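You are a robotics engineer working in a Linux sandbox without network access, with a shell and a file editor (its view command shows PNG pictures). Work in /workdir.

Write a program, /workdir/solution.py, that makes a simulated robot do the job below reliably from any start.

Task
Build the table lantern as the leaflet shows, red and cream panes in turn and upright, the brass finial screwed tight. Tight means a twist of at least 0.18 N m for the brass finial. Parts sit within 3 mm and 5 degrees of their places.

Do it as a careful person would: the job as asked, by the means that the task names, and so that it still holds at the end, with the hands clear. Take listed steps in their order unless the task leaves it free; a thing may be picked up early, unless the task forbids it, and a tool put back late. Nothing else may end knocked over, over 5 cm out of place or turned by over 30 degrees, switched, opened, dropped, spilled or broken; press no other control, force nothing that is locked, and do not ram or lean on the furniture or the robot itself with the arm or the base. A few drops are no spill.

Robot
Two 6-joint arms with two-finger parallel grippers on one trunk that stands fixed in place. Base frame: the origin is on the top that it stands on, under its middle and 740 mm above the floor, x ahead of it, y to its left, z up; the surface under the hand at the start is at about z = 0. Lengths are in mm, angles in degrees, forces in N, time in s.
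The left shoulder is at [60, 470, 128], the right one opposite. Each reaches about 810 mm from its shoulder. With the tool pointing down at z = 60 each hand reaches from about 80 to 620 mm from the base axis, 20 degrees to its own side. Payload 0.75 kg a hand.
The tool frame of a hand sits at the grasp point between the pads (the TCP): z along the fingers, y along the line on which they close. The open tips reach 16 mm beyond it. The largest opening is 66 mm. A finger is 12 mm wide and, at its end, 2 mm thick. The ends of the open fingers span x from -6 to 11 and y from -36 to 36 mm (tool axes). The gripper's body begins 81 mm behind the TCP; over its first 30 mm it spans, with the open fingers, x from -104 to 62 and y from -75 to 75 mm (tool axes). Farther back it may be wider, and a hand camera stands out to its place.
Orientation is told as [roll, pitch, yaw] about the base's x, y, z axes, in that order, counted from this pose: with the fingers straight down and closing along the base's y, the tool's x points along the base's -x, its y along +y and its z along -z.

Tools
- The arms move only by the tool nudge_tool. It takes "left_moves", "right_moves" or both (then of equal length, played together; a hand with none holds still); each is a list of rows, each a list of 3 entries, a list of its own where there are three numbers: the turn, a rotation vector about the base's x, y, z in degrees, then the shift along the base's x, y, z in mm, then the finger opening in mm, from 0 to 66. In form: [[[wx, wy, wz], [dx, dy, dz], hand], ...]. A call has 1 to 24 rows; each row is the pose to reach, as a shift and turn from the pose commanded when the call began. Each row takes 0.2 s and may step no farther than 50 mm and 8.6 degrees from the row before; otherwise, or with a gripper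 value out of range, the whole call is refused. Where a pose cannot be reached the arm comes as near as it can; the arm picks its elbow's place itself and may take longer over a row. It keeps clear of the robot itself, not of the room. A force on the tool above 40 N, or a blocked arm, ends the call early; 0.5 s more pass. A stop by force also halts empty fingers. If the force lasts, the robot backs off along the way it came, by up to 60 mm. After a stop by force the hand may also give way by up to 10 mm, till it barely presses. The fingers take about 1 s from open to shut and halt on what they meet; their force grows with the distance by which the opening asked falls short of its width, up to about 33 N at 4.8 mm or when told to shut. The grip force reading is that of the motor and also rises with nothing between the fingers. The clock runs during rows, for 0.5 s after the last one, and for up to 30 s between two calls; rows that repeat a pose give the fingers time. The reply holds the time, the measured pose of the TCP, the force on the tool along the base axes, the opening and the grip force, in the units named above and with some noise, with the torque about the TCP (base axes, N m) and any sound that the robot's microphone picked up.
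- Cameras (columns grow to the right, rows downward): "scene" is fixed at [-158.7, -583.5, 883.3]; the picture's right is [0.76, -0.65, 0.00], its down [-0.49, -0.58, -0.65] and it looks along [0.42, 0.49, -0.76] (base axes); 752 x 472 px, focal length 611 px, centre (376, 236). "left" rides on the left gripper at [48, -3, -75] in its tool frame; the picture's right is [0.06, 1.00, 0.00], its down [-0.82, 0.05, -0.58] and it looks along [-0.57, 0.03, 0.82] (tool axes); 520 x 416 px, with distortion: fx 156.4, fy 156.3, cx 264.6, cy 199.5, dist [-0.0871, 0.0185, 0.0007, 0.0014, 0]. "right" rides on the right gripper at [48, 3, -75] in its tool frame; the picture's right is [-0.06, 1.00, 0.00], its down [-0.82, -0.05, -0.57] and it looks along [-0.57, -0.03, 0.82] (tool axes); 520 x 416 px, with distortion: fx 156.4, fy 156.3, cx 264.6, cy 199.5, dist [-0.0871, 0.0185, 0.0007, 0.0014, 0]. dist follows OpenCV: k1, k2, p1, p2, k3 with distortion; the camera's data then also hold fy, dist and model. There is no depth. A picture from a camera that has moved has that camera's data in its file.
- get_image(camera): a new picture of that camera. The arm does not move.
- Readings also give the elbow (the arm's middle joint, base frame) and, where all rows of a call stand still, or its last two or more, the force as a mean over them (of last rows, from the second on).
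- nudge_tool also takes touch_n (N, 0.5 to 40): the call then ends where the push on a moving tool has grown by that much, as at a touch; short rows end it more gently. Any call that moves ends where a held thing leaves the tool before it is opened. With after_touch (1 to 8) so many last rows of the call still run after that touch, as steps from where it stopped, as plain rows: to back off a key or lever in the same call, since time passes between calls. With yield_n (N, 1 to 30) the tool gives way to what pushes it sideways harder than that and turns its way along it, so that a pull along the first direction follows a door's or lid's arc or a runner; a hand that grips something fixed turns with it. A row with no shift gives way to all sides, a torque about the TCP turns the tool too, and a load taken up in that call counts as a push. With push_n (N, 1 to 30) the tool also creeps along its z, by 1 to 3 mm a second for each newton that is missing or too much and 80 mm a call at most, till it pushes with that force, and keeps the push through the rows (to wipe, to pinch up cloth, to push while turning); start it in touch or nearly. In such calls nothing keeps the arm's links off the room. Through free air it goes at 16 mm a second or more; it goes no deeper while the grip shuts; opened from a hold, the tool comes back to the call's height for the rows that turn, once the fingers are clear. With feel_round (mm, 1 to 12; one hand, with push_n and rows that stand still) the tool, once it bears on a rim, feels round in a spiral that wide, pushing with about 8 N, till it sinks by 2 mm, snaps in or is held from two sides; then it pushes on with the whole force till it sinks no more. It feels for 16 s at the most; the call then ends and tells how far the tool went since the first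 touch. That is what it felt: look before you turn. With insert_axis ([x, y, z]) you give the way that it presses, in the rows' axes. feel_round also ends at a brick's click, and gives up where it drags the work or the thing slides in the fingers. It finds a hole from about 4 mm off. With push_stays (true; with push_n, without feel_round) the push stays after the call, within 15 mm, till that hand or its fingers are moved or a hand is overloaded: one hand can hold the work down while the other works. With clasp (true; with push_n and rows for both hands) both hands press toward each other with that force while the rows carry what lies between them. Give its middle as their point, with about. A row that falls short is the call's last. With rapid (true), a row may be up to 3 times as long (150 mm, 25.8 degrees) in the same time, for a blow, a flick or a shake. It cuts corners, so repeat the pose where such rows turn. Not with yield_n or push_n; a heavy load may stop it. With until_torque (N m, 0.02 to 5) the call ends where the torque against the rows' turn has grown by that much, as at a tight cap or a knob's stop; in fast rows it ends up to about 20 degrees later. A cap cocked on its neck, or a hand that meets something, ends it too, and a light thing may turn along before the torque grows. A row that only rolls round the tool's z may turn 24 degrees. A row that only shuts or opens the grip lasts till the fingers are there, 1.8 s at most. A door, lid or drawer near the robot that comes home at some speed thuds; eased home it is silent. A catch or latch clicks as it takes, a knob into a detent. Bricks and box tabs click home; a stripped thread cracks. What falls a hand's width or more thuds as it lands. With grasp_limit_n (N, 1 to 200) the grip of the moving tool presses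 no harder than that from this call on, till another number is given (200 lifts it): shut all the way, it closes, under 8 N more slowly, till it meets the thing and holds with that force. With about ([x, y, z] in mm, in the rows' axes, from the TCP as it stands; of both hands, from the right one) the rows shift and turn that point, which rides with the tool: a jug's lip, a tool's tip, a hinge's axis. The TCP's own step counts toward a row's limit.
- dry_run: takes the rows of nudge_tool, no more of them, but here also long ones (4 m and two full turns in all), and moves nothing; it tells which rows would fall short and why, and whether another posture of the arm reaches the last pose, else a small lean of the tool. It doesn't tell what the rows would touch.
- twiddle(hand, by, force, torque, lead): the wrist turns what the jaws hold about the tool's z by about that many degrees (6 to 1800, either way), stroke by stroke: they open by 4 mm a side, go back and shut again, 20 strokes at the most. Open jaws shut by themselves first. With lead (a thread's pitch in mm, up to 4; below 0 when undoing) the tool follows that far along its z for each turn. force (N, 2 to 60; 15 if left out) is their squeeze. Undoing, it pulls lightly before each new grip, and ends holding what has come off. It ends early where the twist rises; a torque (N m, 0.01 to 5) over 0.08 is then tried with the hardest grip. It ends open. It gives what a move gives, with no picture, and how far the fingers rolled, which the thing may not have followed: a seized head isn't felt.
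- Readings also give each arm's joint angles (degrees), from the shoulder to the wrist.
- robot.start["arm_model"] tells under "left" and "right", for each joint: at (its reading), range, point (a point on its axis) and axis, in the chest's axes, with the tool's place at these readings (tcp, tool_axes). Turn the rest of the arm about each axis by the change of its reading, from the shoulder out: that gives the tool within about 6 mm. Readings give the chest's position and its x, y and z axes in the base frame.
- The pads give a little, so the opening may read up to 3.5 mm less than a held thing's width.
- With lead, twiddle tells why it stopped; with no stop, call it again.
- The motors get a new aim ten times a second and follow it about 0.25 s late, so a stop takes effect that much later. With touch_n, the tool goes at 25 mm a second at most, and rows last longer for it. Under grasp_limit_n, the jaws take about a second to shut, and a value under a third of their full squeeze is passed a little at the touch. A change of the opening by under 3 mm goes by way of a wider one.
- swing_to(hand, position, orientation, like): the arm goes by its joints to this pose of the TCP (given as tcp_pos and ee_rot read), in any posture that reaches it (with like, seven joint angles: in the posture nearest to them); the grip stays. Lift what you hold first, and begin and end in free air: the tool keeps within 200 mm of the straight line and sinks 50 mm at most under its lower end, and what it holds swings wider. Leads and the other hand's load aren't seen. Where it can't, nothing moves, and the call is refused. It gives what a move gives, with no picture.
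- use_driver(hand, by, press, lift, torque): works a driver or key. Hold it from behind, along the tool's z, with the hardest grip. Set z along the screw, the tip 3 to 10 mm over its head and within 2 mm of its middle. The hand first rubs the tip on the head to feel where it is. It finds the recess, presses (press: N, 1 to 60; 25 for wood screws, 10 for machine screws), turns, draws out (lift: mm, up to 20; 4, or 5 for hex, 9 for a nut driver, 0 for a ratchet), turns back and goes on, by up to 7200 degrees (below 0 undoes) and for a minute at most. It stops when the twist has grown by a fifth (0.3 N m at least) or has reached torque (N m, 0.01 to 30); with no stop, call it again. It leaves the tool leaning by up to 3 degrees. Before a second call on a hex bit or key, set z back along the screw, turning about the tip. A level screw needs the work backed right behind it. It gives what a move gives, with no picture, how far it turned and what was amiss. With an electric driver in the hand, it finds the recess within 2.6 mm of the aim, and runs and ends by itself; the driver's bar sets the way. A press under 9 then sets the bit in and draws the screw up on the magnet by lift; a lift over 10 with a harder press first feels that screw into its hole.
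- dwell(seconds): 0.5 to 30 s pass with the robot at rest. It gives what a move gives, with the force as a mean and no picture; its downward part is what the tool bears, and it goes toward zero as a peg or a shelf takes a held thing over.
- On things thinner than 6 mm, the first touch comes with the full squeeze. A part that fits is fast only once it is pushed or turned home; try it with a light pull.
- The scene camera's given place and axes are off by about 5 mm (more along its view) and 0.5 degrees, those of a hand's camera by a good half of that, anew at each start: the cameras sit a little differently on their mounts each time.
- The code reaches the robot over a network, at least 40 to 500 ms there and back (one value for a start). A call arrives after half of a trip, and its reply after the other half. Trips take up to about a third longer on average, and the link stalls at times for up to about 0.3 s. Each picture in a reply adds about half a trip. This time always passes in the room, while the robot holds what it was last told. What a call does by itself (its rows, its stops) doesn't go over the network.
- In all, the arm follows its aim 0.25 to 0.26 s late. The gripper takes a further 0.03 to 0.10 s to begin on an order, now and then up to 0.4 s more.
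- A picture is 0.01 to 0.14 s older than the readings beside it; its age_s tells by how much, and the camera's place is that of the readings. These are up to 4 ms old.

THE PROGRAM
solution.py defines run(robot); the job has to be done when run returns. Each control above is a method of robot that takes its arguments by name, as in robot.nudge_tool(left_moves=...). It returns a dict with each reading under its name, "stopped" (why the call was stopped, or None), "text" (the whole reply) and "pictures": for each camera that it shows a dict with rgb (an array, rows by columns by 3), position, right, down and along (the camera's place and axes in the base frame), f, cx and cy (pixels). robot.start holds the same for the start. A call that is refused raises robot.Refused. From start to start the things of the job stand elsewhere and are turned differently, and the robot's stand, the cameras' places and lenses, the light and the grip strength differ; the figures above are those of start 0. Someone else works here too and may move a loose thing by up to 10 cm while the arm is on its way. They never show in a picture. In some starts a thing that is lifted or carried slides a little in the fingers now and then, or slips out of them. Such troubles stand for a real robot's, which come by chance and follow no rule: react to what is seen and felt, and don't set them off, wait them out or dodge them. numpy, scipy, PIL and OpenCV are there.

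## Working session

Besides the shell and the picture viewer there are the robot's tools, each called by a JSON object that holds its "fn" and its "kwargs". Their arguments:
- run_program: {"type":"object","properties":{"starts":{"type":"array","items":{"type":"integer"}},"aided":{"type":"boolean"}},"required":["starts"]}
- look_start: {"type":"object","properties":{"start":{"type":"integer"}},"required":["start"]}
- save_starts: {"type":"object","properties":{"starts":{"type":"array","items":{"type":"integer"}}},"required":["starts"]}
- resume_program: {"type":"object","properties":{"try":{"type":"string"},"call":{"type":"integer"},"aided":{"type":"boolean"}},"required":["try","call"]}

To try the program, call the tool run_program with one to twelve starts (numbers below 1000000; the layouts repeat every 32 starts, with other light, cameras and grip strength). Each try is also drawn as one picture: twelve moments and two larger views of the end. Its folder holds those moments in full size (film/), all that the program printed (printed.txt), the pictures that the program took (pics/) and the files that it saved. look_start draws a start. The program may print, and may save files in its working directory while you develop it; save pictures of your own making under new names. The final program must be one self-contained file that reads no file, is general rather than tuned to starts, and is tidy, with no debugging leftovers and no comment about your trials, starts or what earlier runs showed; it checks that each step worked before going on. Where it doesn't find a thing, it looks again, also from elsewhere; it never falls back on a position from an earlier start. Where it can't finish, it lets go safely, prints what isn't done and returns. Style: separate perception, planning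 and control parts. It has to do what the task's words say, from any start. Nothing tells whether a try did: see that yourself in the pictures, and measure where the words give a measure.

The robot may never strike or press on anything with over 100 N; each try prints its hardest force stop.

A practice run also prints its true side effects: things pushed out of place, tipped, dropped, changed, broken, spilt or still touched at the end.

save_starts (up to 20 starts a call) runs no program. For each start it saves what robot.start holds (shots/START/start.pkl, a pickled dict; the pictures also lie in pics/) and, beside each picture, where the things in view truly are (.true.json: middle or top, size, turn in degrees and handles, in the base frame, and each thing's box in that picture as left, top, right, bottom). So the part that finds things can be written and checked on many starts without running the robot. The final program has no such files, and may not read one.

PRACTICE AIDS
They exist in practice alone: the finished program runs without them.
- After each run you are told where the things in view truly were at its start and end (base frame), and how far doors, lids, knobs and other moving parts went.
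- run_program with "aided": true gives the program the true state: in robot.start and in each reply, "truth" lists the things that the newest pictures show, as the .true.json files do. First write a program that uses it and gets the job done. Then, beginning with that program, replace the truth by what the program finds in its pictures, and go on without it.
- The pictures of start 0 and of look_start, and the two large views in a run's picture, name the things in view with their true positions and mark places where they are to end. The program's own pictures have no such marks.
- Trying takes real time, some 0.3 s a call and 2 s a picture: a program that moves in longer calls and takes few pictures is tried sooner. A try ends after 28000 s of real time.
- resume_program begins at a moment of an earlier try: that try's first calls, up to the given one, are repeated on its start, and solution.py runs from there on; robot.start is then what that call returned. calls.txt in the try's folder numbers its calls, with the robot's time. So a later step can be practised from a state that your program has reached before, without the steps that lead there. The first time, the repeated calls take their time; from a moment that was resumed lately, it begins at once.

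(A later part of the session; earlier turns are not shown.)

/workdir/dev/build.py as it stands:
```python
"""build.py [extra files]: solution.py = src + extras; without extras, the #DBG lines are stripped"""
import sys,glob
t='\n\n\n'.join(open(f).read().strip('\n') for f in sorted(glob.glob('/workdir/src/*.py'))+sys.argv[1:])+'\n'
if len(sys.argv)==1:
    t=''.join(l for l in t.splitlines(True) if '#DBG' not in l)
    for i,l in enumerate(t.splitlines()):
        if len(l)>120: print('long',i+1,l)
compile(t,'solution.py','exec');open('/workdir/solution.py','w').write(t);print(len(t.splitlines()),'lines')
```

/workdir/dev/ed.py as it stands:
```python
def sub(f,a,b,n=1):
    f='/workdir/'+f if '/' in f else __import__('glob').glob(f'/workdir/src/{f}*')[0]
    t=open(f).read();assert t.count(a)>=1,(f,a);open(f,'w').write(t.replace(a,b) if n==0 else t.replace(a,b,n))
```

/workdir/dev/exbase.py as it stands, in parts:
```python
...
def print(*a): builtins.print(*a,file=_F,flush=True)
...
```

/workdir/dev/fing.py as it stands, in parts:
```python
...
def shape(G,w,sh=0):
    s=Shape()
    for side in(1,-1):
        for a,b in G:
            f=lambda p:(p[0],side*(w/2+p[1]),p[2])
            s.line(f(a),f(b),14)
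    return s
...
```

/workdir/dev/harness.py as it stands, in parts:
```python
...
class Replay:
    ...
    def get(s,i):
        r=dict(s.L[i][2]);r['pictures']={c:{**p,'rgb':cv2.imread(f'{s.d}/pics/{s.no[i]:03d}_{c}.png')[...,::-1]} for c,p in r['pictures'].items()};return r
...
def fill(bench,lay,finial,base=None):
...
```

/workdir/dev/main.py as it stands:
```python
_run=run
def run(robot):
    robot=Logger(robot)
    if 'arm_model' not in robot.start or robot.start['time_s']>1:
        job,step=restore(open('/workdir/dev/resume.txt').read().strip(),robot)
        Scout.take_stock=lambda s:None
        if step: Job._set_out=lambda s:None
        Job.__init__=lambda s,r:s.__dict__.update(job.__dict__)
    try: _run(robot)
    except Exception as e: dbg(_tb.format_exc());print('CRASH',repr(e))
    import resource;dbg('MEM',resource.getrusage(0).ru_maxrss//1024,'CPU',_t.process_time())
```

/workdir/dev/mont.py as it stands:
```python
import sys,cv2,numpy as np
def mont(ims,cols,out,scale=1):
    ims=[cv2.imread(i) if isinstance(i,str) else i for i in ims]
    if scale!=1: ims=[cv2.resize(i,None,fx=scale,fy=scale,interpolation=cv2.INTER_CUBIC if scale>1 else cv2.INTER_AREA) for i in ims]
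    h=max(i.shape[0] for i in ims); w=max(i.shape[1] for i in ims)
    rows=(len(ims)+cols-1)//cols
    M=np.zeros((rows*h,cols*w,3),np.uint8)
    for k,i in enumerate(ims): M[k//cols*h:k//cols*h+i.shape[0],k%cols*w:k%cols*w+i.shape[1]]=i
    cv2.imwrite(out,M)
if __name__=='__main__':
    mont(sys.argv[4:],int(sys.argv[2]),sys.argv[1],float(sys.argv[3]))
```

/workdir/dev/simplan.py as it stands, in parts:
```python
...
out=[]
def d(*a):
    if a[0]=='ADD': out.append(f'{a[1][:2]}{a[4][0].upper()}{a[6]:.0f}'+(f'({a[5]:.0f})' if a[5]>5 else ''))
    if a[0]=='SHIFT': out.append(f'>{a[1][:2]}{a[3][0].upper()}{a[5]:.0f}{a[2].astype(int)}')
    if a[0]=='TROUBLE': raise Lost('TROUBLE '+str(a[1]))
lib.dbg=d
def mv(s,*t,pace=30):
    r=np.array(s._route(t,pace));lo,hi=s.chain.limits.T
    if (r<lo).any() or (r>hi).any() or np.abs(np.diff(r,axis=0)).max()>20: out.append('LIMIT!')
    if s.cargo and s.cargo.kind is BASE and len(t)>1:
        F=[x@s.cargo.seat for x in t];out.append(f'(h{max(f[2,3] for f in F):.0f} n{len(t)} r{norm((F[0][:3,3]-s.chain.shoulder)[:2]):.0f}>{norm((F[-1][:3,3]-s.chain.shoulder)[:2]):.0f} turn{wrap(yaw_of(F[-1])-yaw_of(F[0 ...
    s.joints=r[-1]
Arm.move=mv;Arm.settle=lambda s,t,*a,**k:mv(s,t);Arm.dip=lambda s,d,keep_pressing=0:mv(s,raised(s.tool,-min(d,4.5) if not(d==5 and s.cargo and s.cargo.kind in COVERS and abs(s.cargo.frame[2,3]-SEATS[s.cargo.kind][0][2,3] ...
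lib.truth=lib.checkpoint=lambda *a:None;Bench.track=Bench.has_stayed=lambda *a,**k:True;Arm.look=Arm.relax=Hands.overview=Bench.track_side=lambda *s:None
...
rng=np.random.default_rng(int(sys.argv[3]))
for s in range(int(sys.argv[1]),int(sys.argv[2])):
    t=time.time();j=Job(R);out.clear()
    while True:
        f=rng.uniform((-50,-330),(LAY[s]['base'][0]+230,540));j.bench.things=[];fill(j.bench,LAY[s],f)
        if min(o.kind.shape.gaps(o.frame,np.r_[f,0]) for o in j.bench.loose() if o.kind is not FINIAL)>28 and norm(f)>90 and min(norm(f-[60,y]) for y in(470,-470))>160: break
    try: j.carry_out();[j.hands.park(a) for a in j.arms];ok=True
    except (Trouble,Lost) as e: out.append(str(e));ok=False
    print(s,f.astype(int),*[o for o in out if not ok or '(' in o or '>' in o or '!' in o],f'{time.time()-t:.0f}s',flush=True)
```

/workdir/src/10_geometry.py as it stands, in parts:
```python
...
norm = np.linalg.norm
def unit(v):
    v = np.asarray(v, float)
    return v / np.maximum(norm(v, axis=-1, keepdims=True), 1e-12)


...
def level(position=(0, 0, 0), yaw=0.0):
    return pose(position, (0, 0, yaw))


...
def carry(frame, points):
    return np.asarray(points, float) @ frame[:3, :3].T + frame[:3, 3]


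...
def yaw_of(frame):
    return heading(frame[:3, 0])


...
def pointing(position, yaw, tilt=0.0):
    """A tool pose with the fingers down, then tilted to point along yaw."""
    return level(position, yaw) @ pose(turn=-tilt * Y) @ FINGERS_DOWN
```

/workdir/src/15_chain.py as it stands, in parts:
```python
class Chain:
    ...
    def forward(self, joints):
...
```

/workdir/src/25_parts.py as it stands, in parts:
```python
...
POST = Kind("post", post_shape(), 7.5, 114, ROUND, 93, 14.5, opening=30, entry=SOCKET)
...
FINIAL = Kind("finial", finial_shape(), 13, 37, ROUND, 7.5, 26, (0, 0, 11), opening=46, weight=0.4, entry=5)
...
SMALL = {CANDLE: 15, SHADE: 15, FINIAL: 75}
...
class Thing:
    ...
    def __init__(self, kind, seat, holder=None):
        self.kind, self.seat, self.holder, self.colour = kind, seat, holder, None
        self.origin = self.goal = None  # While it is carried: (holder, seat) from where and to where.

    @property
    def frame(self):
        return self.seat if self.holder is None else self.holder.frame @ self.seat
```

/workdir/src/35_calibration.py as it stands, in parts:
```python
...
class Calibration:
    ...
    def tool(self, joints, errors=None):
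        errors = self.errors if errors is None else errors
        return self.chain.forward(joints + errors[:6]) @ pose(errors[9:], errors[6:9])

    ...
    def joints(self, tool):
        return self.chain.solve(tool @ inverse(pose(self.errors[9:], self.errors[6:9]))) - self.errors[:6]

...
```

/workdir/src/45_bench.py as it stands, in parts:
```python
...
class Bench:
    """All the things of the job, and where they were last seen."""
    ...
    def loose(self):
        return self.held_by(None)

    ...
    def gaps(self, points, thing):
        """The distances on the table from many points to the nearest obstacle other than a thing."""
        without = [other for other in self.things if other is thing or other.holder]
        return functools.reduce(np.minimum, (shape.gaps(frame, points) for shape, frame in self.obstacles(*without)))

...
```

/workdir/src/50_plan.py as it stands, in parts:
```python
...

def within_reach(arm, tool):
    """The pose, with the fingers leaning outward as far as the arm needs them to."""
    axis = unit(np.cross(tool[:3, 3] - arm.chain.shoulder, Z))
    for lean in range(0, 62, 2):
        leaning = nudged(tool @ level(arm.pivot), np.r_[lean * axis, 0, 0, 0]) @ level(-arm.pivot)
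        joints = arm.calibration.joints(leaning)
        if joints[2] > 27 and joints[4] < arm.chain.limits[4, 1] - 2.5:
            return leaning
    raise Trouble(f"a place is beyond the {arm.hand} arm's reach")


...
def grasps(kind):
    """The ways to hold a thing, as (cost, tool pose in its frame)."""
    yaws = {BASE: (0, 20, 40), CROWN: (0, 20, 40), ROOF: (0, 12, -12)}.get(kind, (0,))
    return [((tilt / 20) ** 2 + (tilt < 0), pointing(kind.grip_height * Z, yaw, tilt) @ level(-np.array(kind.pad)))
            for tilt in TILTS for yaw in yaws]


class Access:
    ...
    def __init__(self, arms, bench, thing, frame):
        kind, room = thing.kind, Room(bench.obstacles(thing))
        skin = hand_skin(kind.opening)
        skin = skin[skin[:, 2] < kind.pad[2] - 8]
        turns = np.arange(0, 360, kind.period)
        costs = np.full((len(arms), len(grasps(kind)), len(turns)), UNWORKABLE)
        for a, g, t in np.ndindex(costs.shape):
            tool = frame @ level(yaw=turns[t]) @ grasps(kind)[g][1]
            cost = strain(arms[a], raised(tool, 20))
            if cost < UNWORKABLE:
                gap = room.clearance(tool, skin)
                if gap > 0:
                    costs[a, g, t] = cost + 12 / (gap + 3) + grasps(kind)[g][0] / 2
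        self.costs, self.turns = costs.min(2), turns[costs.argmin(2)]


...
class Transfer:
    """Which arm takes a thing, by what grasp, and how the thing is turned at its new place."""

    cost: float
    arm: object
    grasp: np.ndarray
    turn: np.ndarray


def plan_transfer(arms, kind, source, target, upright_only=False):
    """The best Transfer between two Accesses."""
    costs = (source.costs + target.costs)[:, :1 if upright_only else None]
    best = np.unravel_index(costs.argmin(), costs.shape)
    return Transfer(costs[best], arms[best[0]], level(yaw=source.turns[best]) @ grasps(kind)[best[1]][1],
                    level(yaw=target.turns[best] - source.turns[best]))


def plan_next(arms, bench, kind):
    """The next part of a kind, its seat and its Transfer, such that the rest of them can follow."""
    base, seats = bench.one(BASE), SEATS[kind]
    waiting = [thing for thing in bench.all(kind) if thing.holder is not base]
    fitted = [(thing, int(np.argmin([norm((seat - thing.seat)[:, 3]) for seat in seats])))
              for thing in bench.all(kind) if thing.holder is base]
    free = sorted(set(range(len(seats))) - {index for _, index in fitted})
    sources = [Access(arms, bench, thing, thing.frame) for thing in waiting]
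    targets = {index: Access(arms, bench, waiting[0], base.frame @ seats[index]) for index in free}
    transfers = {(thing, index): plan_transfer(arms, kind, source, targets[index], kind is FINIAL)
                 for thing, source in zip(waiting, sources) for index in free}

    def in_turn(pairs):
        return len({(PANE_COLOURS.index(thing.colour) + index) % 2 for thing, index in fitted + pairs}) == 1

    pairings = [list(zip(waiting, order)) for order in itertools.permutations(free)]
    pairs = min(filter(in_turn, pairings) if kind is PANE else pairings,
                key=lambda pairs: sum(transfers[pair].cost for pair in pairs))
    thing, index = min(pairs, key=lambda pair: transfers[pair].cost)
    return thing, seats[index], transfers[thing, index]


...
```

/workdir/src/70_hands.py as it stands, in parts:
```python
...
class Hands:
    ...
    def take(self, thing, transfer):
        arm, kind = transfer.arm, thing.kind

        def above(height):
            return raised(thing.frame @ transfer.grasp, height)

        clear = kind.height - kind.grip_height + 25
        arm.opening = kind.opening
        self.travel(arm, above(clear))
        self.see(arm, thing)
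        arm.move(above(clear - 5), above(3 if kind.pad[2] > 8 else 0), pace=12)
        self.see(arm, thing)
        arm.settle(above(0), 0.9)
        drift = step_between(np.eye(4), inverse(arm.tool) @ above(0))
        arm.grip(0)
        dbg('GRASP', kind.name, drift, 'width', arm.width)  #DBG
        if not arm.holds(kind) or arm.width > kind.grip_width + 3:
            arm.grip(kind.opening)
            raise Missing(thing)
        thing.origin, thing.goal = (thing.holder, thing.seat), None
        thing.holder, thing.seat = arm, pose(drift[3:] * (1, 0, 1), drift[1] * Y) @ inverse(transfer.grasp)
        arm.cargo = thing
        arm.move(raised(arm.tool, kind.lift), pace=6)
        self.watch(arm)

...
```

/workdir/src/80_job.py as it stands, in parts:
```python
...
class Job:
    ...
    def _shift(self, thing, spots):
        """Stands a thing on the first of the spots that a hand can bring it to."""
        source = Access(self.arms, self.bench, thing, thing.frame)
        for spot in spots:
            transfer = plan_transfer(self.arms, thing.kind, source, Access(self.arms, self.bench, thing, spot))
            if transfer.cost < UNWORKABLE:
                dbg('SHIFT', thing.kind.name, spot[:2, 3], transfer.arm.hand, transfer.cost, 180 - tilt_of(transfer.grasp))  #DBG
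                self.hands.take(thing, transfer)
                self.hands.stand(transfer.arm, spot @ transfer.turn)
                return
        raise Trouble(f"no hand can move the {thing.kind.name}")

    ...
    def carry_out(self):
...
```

```bash
cd /workdir; cat > dev/e.py <<'E'
from ed import *
sub('50_','''def within_reach(arm, tool):''','''def crowding(arm, tool):
    """How far a pose lies within the room that the robot keeps free round the arm's own shoulder."""
    reading = arm.chain.forward(arm.calibration.joints(tool))
    offset, height = (reading[:3, 3] - arm.chain.shoulder) * (1, 1, 0), reading[2, 3]
    back, side, lean = unit(offset) @ reading[:3, :3]
    for_gripper = (88 if height > 114 else 125) + 45 * min(abs(side), 0.7)
    for_wrist = 188 + 12 * back + 38 * abs(side) + 122 * lean - height
    return max(max(for_gripper, for_wrist) - norm(offset), 0.0)


def within_reach(arm, tool):''')
sub('50_','''    return [((tilt / 20) ** 2 + (tilt < 0), pointing(kind.grip_height * Z, yaw, tilt) @ level(-np.array(kind.pad)))
            for tilt in TILTS for yaw in yaws]
''','''    ways = [(tilt, yaw, 0) for tilt in TILTS for yaw in yaws]
    if kind is POST:  # Right beside the shoulder, it can only be had by its upper end.
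        ways += [(tilt, 0, rise) for tilt in (0, 18) for rise in (7, 13)]
    return [((tilt / 20) ** 2 + (tilt < 0) + (rise / 6) ** 2,
             pointing((kind.grip_height + rise) * Z, yaw, tilt) @ level(-np.array(kind.pad)))
            for tilt, yaw, rise in ways]
''')
sub('50_','''                    costs[a, g, t] = cost + 12 / (gap + 3) + grasps(kind)[g][0] / 2
''','''                    costs[a, g, t] = cost + 12 / (gap + 3) + 3 * crowding(arms[a], tool) + grasps(kind)[g][0] / 2
''')
sub('50_','''    grasp: np.ndarray
    turn: np.ndarray


def plan_transfer(arms, kind, source, target, upright_only=False):
    """The best Transfer between two Accesses."""
    costs = (source.costs + target.costs)[:, :1 if upright_only else None]
    best = np.unravel_index(costs.argmin(), costs.shape)
    return Transfer(costs[best], arms[best[0]], level(yaw=source.turns[best]) @ grasps(kind)[best[1]][1],
                    level(yaw=target.turns[best] - source.turns[best]))
''','''    grasp: np.ndarray
    turn: np.ndarray
    choice: tuple  # The numbers of the arm and the grasp.


def plan_transfer(arms, thing, source, target, upright_only=False):
    """The best Transfer between two Accesses. After repeated failures, another grasp or arm is preferred."""
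    costs = source.costs + target.costs
    for arm, grasp in thing.choices[1:]:
        costs[arm] += 0.5
        costs[arm, grasp] += 4
    costs = costs[:, :1 if upright_only else None]
    best = np.unravel_index(costs.argmin(), costs.shape)
    return Transfer(costs[best], arms[best[0]], level(yaw=source.turns[best]) @ grasps(thing.kind)[best[1]][1],
                    level(yaw=target.turns[best] - source.turns[best]), best)
''')
sub('50_','plan_transfer(arms, kind, source, targets[index], kind is FINIAL)','plan_transfer(arms, thing, source, targets[index], kind is FINIAL)')
sub('80_','plan_transfer(self.arms, thing.kind, source','plan_transfer(self.arms, thing, source')
sub('25_','''(holder, seat) from where and to where.
''','''(holder, seat) from where and to where.
        self.choices = []  # By which arm and grasp a hand has gone for it so far.
''')
sub('70_','''        clear = kind.height - kind.grip_height + 25
        arm.opening''','''        thing.choices.append(transfer.choice)
        clear = kind.height - kind.grip_height + 25
        arm.opening''')
E
cd dev; python e.py; grep -n "def gaps" -A10 ../src/20_shapes.py; cat > t.py <<'E'
from lib import *
LAY=pickle.load(open('/workdir/dev/lay.pkl','rb'))
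sh=[np.array([60,470,128.]),np.array([60,-470,128.])]
for s in range(32):
    b=Bench(sh);fill(b,LAY[s],(0,0));L=[t for t in b.loose() if t.kind is not FINIAL]
    print(s,*[f'{t.kind.name[:4]}{t.frame[:2,3].astype(int)}'+(f'{yaw_of(t.frame)%180:.0f}' if t.kind.seats else '') for t in L])
E
python t.py
```

```text
85:    def gaps(self, frame, points):
86-        """The distances on the table from many points to the first solid, with the part at this frame."""
87-        sides = self.solids[0][self.solids[0][:, 2] == 0]
88-        return (carry(inverse(upright(frame)), points) @ sides[:, :3].T - sides[:, 3]).max(-1)
89-
90-    def hides(self, eye, points):
91-        """Which of the points lie behind the solids, all in the part's own frame."""
92-        if not len(self.solids):
93-            return np.zeros(len(points), bool)
94-        room = (self.solids[..., 3] - self.solids[..., :3] @ eye)[..., None]
95-        rate = self.solids[..., :3] @ (points - eye).T + 1e-9
0 base[267  26] cand[169 194] shad[385 -36] crow[342 363] roof[ 432 -192] post[105 316]94 pane[ 111 -215]118
1 base[303 124] cand[454  95] shad[330 -23] crow[451 479] roof[489 -88] post[173 316]62 pane[ 268 -186]79
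2 base[318 174] cand[224 326] shad[134  97] crow[513 451] roof[475 -40] post[331 407]89 pane[ 273 -163]120
3 base[312   5] cand[486  48] shad[491 -38] crow[476 269] roof[ 437 -209] post[186 305]68 pane[ 206 -188]88
4 base[305 144] cand[457 178] shad[144 277] crow[470 523] roof[ 475 -123] post[259 440]72 pane[ 238 -212]76
5 base[287  25] cand[ 69 210] shad[  66 -312] crow[435 225] roof[ 435 -224] post[267 274]92 pane[ 187 -204]87
6 base[323  31] cand[ 319 -154] shad[  41 -245] crow[442 288] roof[ 475 -190] post[136 280]69 pane[ 192 -186]85
7 base[263  70] cand[90 50] shad[423   5] crow[405 289] roof[ 430 -156] post[197 299]109 pane[ 204 -211]117
8 base[255 175] cand[263 486] shad[405 124] crow[444 301] roof[442 -57] post[259 349]95 pane[ 131 -118]99
9 base[262  64] cand[231 219] shad[  83 -259] crow[393 346] roof[ 474 -282] post[115 263]63 pane[ 252 -169]91
10 base[261  80] cand[421 121] shad[  -8 -118] crow[497 368] roof[ 439 -151] post[242 285]74 pane[ 245 -161]96
11 base[271  89] cand[274 208] shad[404  93] crow[394 328] roof[ 408 -188] post[141 298]112 pane[ 141 -190]129
12 base[306 118] cand[285 -16] shad[221 290] crow[457 380] roof[ 471 -108] post[209 425]73 pane[ 233 -149]87
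13 base[260  79] cand[374  88] shad[ 108 -305] crow[435 358] roof[ 424 -179] post[211 324]87 pane[ 162 -139]86
14 base[290 118] cand[143 126] shad[516 113] crow[482 415] roof[ 453 -218] post[214 437]67 pane[ 238 -124]68
15 base[208  64] cand[337 218] shad[  42 -223] crow[297 340] roof[ 375 -140] post[122 266]122 pane[ 202 -212]89
16 base[234  84] cand[108 142] shad[396 109] crow[421 336] roof[ 389 -176] post[255 324]88 pane[ 163 -219]89
17 base[220  19] cand[  3 288] shad[ -66 -135] crow[362 227] roof[ 380 -203] post[137 277]84 pane[ 192 -223]94
18 base[271 176] cand[ 82 217] shad[389  44] crow[436 508] roof[ 391 -172] post[210 384]98 pane[166 -60]94
19 base[250  78] cand[ 29 182] shad[  71 -175] crow[410 423] roof[ 439 -205] post[189 359]83 pane[ 243 -191]89
20 base[320  21] cand[223 392] shad[519 -32] crow[397 296] roof[ 466 -202] post[143 237]74 pane[ 244 -190]108
21 base[283  92] cand[ 61 119] shad[419 -25] crow[371 294] roof[ 401 -184] post[152 294]115 pane[ 154 -212]110
22 base[248  62] cand[ 93 174] shad[420  82] crow[447 289] roof[ 407 -187] post[246 368]71 pane[ 147 -222]93
23 base[325 146] cand[169 263] shad[303 -26] crow[445 457] roof[ 469 -101] post[229 403]121 pane[ 249 -203]116
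24 base[259  84] cand[245 -69] shad[454  32] crow[385 384] roof[ 439 -168] post[198 381]89 pane[ 227 -222]88
25 base[212   0] cand[337 148] shad[ -62 -246] crow[366 352] roof[ 375 -190] post[ 88 271]75 pane[ 191 -214]87
26 base[310  15] cand[ 68 256] shad[499 -41] crow[441 294] roof[ 453 -250] post[271 292]76 pane[ 176 -196]60
27 base[305 164] cand[417 312] shad[ 229 -231] crow[456 500] roof[484 -65] post[244 383]109 pane[195 -68]119
28 base[293 131] cand[428  49] shad[156  36] crow[360 518] roof[423 -95] post[203 311]72 pane[ 217 -212]121
29 base[193 120] cand[137 276] shad[78 83] crow[411 379] roof[ 367 -108] post[267 352]91 pane[ 156 -179]66
30 base[310 118] cand[163 158] shad[481 132] crow[462 343] roof[ 421 -172] post[214 356]67 pane[ 207 -178]92
31 base[244  63] cand[ 37 299] shad[ -12 -109] crow[433 313] roof[ 504 -264] post[240 319]79 pane[ 253 -199]79
```

```bash
cd /workdir; python - <<'E'
t=open('dev/simplan.py').read()
t=t.replace("    s.joints=r[-1]\n","    c=max(crowding(s,s.calibration.tool(q)) for q in r)\n    if c>3: out.append(f'CROWD!{c:.0f}')\n    s.joints=r[-1]\n")
t=t.replace("    try: j.carry_out()","""    if os.environ.get('J'):
        L=j.bench.loose();S0=[o.seat for o in L];g=rng.uniform(-20,20,3)*(1,1,0)
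        def clash(o,others):
            P=carry(o.frame,o.kind.shape.skin)
            return min([sh.gaps(fr,P).min() for sh,fr in j.bench.fixtures[:1]]+[sh.gaps(fr,P).min()+22 for sh,fr in j.bench.fixtures[2:]]+[q.kind.shape.gaps(q.frame,P).min() for q in others])<8
        L2=sorted(zip(L,S0),key=lambda e:-e[0].kind.radius)
        while True:
            for i,(o,s0) in enumerate(L2):
                for _ in range(200):
                    o.seat=level((*rng.uniform((-50,-330),(LAY[s]['base'][0]+200,500)),0)) if o.kind in SMALL else level(s0[:3,3]+g+rng.uniform(-25,25,3)*(1,1,0),yaw_of(s0)+rng.uniform(-15,15)*(1 if o.kind.seats else 2))
                    if not clash(o,[e[0] for e in L2[:i]]): break
                else: break
            else: break
        j.bench.leaflet=np.array([max(t.frame[0,3] for t in L)+70,80,0]);desc=' '.join(f'{t.kind.name[:4]}{t.frame[:2,3].astype(int)}'+(f'{yaw_of(t.frame)%180:.0f}' if t.kind.seats else '') for t in L)
    else: desc=''
    try: j.carry_out()""")
t=t.replace("f'{time.time()-t:.0f}s',flush","f'{time.time()-t:.0f}s','' if ok else desc,flush")
t=t.replace("for s in range(int(sys.argv[1]),int(sys.argv[2])):\n","for s in range(int(sys.argv[1]),int(sys.argv[2])):\n    rng=np.random.default_rng([s,int(sys.argv[3])])\n")
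open('dev/simplan.py','w').write(t)
E
(python dev/simplan.py 0 16 1 > v/s1.txt 2>&1 & python dev/simplan.py 16 32 1 > v/s2.txt 2>&1; wait); cat v/s1.txt v/s2.txt | cut -c1-220
```

```text
0 [436 154] >baL0[220 -20] (h12 n3 r489>515 turn-20) poL18(6) 19s 
1 [143 202] >shR0[ 420 -280] >baL0[190  10] (h12 n3 r422>478 turn60) 23s 
2 [-20 287] >shL0[ 40 200] >baL0[200  10] (h12 n3 r392>481 turn-90) 20s 
3 [100  24] >fiR20[  40 -200] >baR0[210 -10] (h12 n3 r539>484 turn40) 17s 
4 [523  47] >baL0[210 -10] (h12 n3 r407>503 turn40) >fiL30[420 -60] 17s 
5 [344 380] >baR0[210 -20] (h12 n3 r546>474 turn-20) 15s 
6 [292 218] >baL0[210 -10] (h12 n3 r511>503 turn40) 18s 
7 [  52 -190] >baL0[210 -10] (h12 n3 r448>503 turn40) 15s 
8 [ 39 248] >baL0[200  80] (h12 n3 r353>414 turn20) 14s 
9 [400  -5] >baL0[210  10] (h12 n3 r453>484 turn90) 19s 
10 [277 516] >baL0[210  20] (h12 n3 r438>474 turn70) 20s 
11 [458 208] >caL0[ 40 200] >baL0[230 -20] (h12 n3 r435>518 turn40) 19s 
12 [519   1] >caR10[ 400 -280] >baL0[210  30] (h12 n3 r429>465 turn70) >fiL30[440  80] 17s 
13 [103 118] >caL0[400 180] >fiL0[ 40 200] >baL0[210  40] (h12 n3 r438>455 turn10) 18s 
14 [ 99 159] >baL0[260  60] (h12 n3 r421>456 turn40) 18s 
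15 [ 398 -329] >baL0[200 -10] (h12 n3 r432>500 turn40) 16s 
16 [245 -49] >fiR0[ 320 -340] >baL0[210 -20] (h12 n3 r423>512 turn40) 20s 
17 [317 454] >baR0[210 -20] (h12 n3 r516>474 turn-20) 19s 
18 [464 395] >baL0[180 120] (h12 n3 r361>370 turn40) 15s 
19 [ 68 263] >baL0[210 -10] (h12 n3 r435>503 turn40) 23s 
20 [ 541 -319] >baL0[210 -10] (h12 n3 r518>503 turn40) 18s 
21 [ 279 -288] >baL0[190 -10] (h12 n3 r438>497 turn40) 15s 
22 [ 62 102] >baL0[210 -20] (h12 n3 r448>512 turn40) >fiL30[ 420 -120] 19s 
23 [ -35 -169] >shR0[ 440 -300] >baL0[210 -10] (h12 n3 r418>503 turn-80) 19s 
24 [311 -98] >caR0[  40 -200] >fiR15[ 380 -340] >baL0[210 -20] (h12 n3 r434>512 turn40) poL30(5) 16s 
25 [262 335] >baR0[210 -20] (h12 n3 r495>474 turn-20) 15s 
26 [333 138] >baL0[230 -20] (h12 n3 r519>518 turn40) 16s 
27 [185  95] >fiL0[340   0] >baL0[150 110] (h12 n3 r391>371 turn-100) 16s 
28 [ 142 -298] >shL0[ 40 200] >baL0[200 -10] (h12 n3 r411>500 turn40) 18s 
29 [ 286 -195] >shL0[ 40 220] >baL0[210  40] (h12 n3 r374>455 turn10) >fiR20[ 40 160] 17s 
30 [246 473] >baL0[210  10] (h12 n3 r431>484 turn30) 21s 
31 [ -15 -255] >baL0[210 -10] (h12 n3 r446>503 turn40) 22s 
```

```bash
cd /workdir; export J=1; (for k in 2 3 4; do python dev/simplan.py 0 16 $k; done > v/s1.txt 2>&1 & for k in 2 3 4; do python dev/simplan.py 16 32 $k; done > v/s2.txt 2>&1; wait); cat v/s1.txt v/s2.txt | wc -l
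```

```text
Still running in the background as job /tmp/bash_jobs.1000/35e5fb8b1b36 (pid 9085).
```

```bash
cd /workdir; cat v/s1.txt v/s2.txt | wc -l; cat v/s1.txt v/s2.txt | grep "TROUBLE\|!\|Error\|[0-9](" | sed 's/(h[^)]*)//' | cut -c1-330
```

```text
96
1 [211  44] >baL0[210  10]  caR30(5) LIMIT! 18s 
13 [379 -58] >baL0[220  20]  >fiL30[ 60 200] CROWD!7 CROWD!7 CROWD!7 CROWD!7 CROWD!7 20s 
14 [ 172 -239] >baL0[270  60]  poL0(5) >fiL20[ 80 200] 17s 
0 [439 418] >baL0[240 -20]  poL18(6) >fiL30[100 100] CROWD!59 CROWD!7 CROWD!7 CROWD!7 CROWD!15 15s 
4 [ 338 -103] >baL0[210 -10]  caL30(7) LIMIT! 16s 
6 [  -6 -286] >baR0[210  10]  >fiL30[300 380] CROWD!15 CROWD!15 CROWD!15 CROWD!15 CROWD!15 19s 
13 [365 -14] >baL0[220  30]  TROUBLE no hand can move the candle 4s base[262  72] cand[161 420] shad[ 207 -284] crow[433 370] roof[ 398 -165] fini[ -42 -123] post[180 298]78 pane[ 153 -136]77
14 [208 288] >baL0[230  50]  poL0(5) 19s 
2 [416  62] >caL0[ 60 200] >baL0[210  10]  shL0(28) CROWD!9 CROWD!9 CROWD!9 CROWD!9 CROWD!9 21s 
4 [110 -84] >baL0[210 -20]  caL15(56) CROWD!17 CROWD!17 CROWD!17 CROWD!17 CROWD!17 19s 
8 [ 149 -282] >shR0[ 300 -220] >baL0[210  50]  caR10 shR10 poL0 poL0 poL0 poL0 poL0 poL0 paR0 paR0 paL10 paR0 paR10 paR20 crL10 roR10 >fiL20[ 40 220] TROUBLE the left hand has no clear way 17s base[273 160] cand[ 174 -267] shad[158  22] crow[425 286] roof[413 -56] fini[ -33 -161] post[256 343]82 pane[ 140 -126]84
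14 [-34 276] >baL0[270  70]  poL0(5) >fiR10[ 80 140] 20s 
15 [426 182] >baL0[210 -20]  >fiL30[400 -40] CROWD!81 CROWD!19 CROWD!19 CROWD!19 CROWD!19 20s 
17 [256 239] >fiR10[ 420 -400] >baL0[210 -20]  caL30(37) CROWD!11 CROWD!11 CROWD!11 CROWD!11 CROWD!11 16s 
18 [151 186] caL30(85) CROWD!27 CROWD!27 CROWD!27 CROWD!27 CROWD!27 shR30(5) roR40(5) >fiL20[ 40 220] 14s 
20 [  98 -144] >baL0[200 -10]  caL30(6) 16s 
23 [-11 198] >baL0[210 -20]  CROWD!11 20s 
24 [-27  97] >baL0[210 -20]  poL18(6) 23s 
31 [198 213] >fiR0[  60 -200] >baR0[220 -20]  caL30(45) CROWD!68 CROWD!14 CROWD!14 CROWD!14 CROWD!14 18s 
18 [451  39] >baL0[310  60]  poL0(5) >fiL30[ 40 200] CROWD!58 CROWD!11 CROWD!11 CROWD!11 CROWD!11 16s 
23 [  -5 -172] >baL0[210 -10]  poL0(5) 17s 
27 [   1 -102] shR40(6) >fiR10[140 100] 17s 
22 [300 -89] >caL0[ 80 180] >baL0[210 -20]  fiL0(42) CROWD!10 CROWD!13 CROWD!13 17s 
```

```bash
cd /workdir; sed -i "s/    if a\[0\]=='TROUBLE': raise Lost('TROUBLE '+str(a\[1\]))/    if a[0]=='TROUBLE': out.append('TROUBLE! '+str(a[1]))/; s/out.append('LIMIT!')/out.append(f'LIMIT!{r.min(0).round()}{r.max(0).round()}{np.abs(np.diff(r,axis=0)).max(0).round()}')/; s/'' if ok else desc/desc if not ok or any('!' in o for o in out) else ''/" dev/simplan.py; export J=1; (python dev/simplan.py 1 2 2; python dev/simplan.py 4 5 3) & (python dev/simplan.py 8 9 4; python dev/simplan.py 13 14 3); wait
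```

```text
1 [211  44] >baL0[210  10] (h12 n3 r436>484 turn35) caR30(5) LIMIT![-62. -22.  28. -31.  91. -72.][ -6.  42. 110.  -0. 116.  -6.][ 5. 12. 21.  3.  9.  6.] 21s base[291  99] cand[-35 -72] shad[208 396] crow[468 453] roof[471 -95] fini[ 145 -178] post[171 288]68 pane[ 243 -215]84
8 [ 149 -282] >shR0[ 300 -220] >baL0[210  50] (h12 n3 r376>446 turn29) >fiL20[ 40 220] TROUBLE! the left hand has no clear way >fiL20[ 40 220] TROUBLE! the left hand has no clear way >fiR30[ 40 220] 27s base[273 160] cand[ 174 -267] shad[158  22] crow[425 286] roof[413 -56] fini[ -33 -161] post[256 343]82 pane[ 140 -126]84
13 [365 -14] >baL0[220  30] (h12 n3 r446>468 turn31) TROUBLE! no hand can move the candle TROUBLE! no hand can move the candle TROUBLE! no hand can move the candle TROUBLE! no hand can move the candle TROUBLE! no hand can move the candle TROUBLE! no hand can move the candle no hand can move the candle 11s base[262  72] cand[161 420] shad[ 207 -284] crow[433 370] roof[ 398 -165] fini[ -42 -123] post[180 298]78 pane[ 153 -136]77
4 [ 338 -103] >baL0[210 -10] (h12 n3 r381>503 turn66) caL30(7) LIMIT![  6. -22.  28.  -0.  91.   6.][ 61.  42. 110.  32. 116.  84.][ 5. 12. 20.  3.  9.  7.] 20s base[287 164] cand[161 373] shad[83 47] crow[470 523] roof[ 451 -114] fini[ 49 266] post[241 458]61 pane[ 233 -194]84
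```

```bash
cd /workdir; python dev/build.py dev/harness.py dev/main.py
```

```text
2115 lines
```

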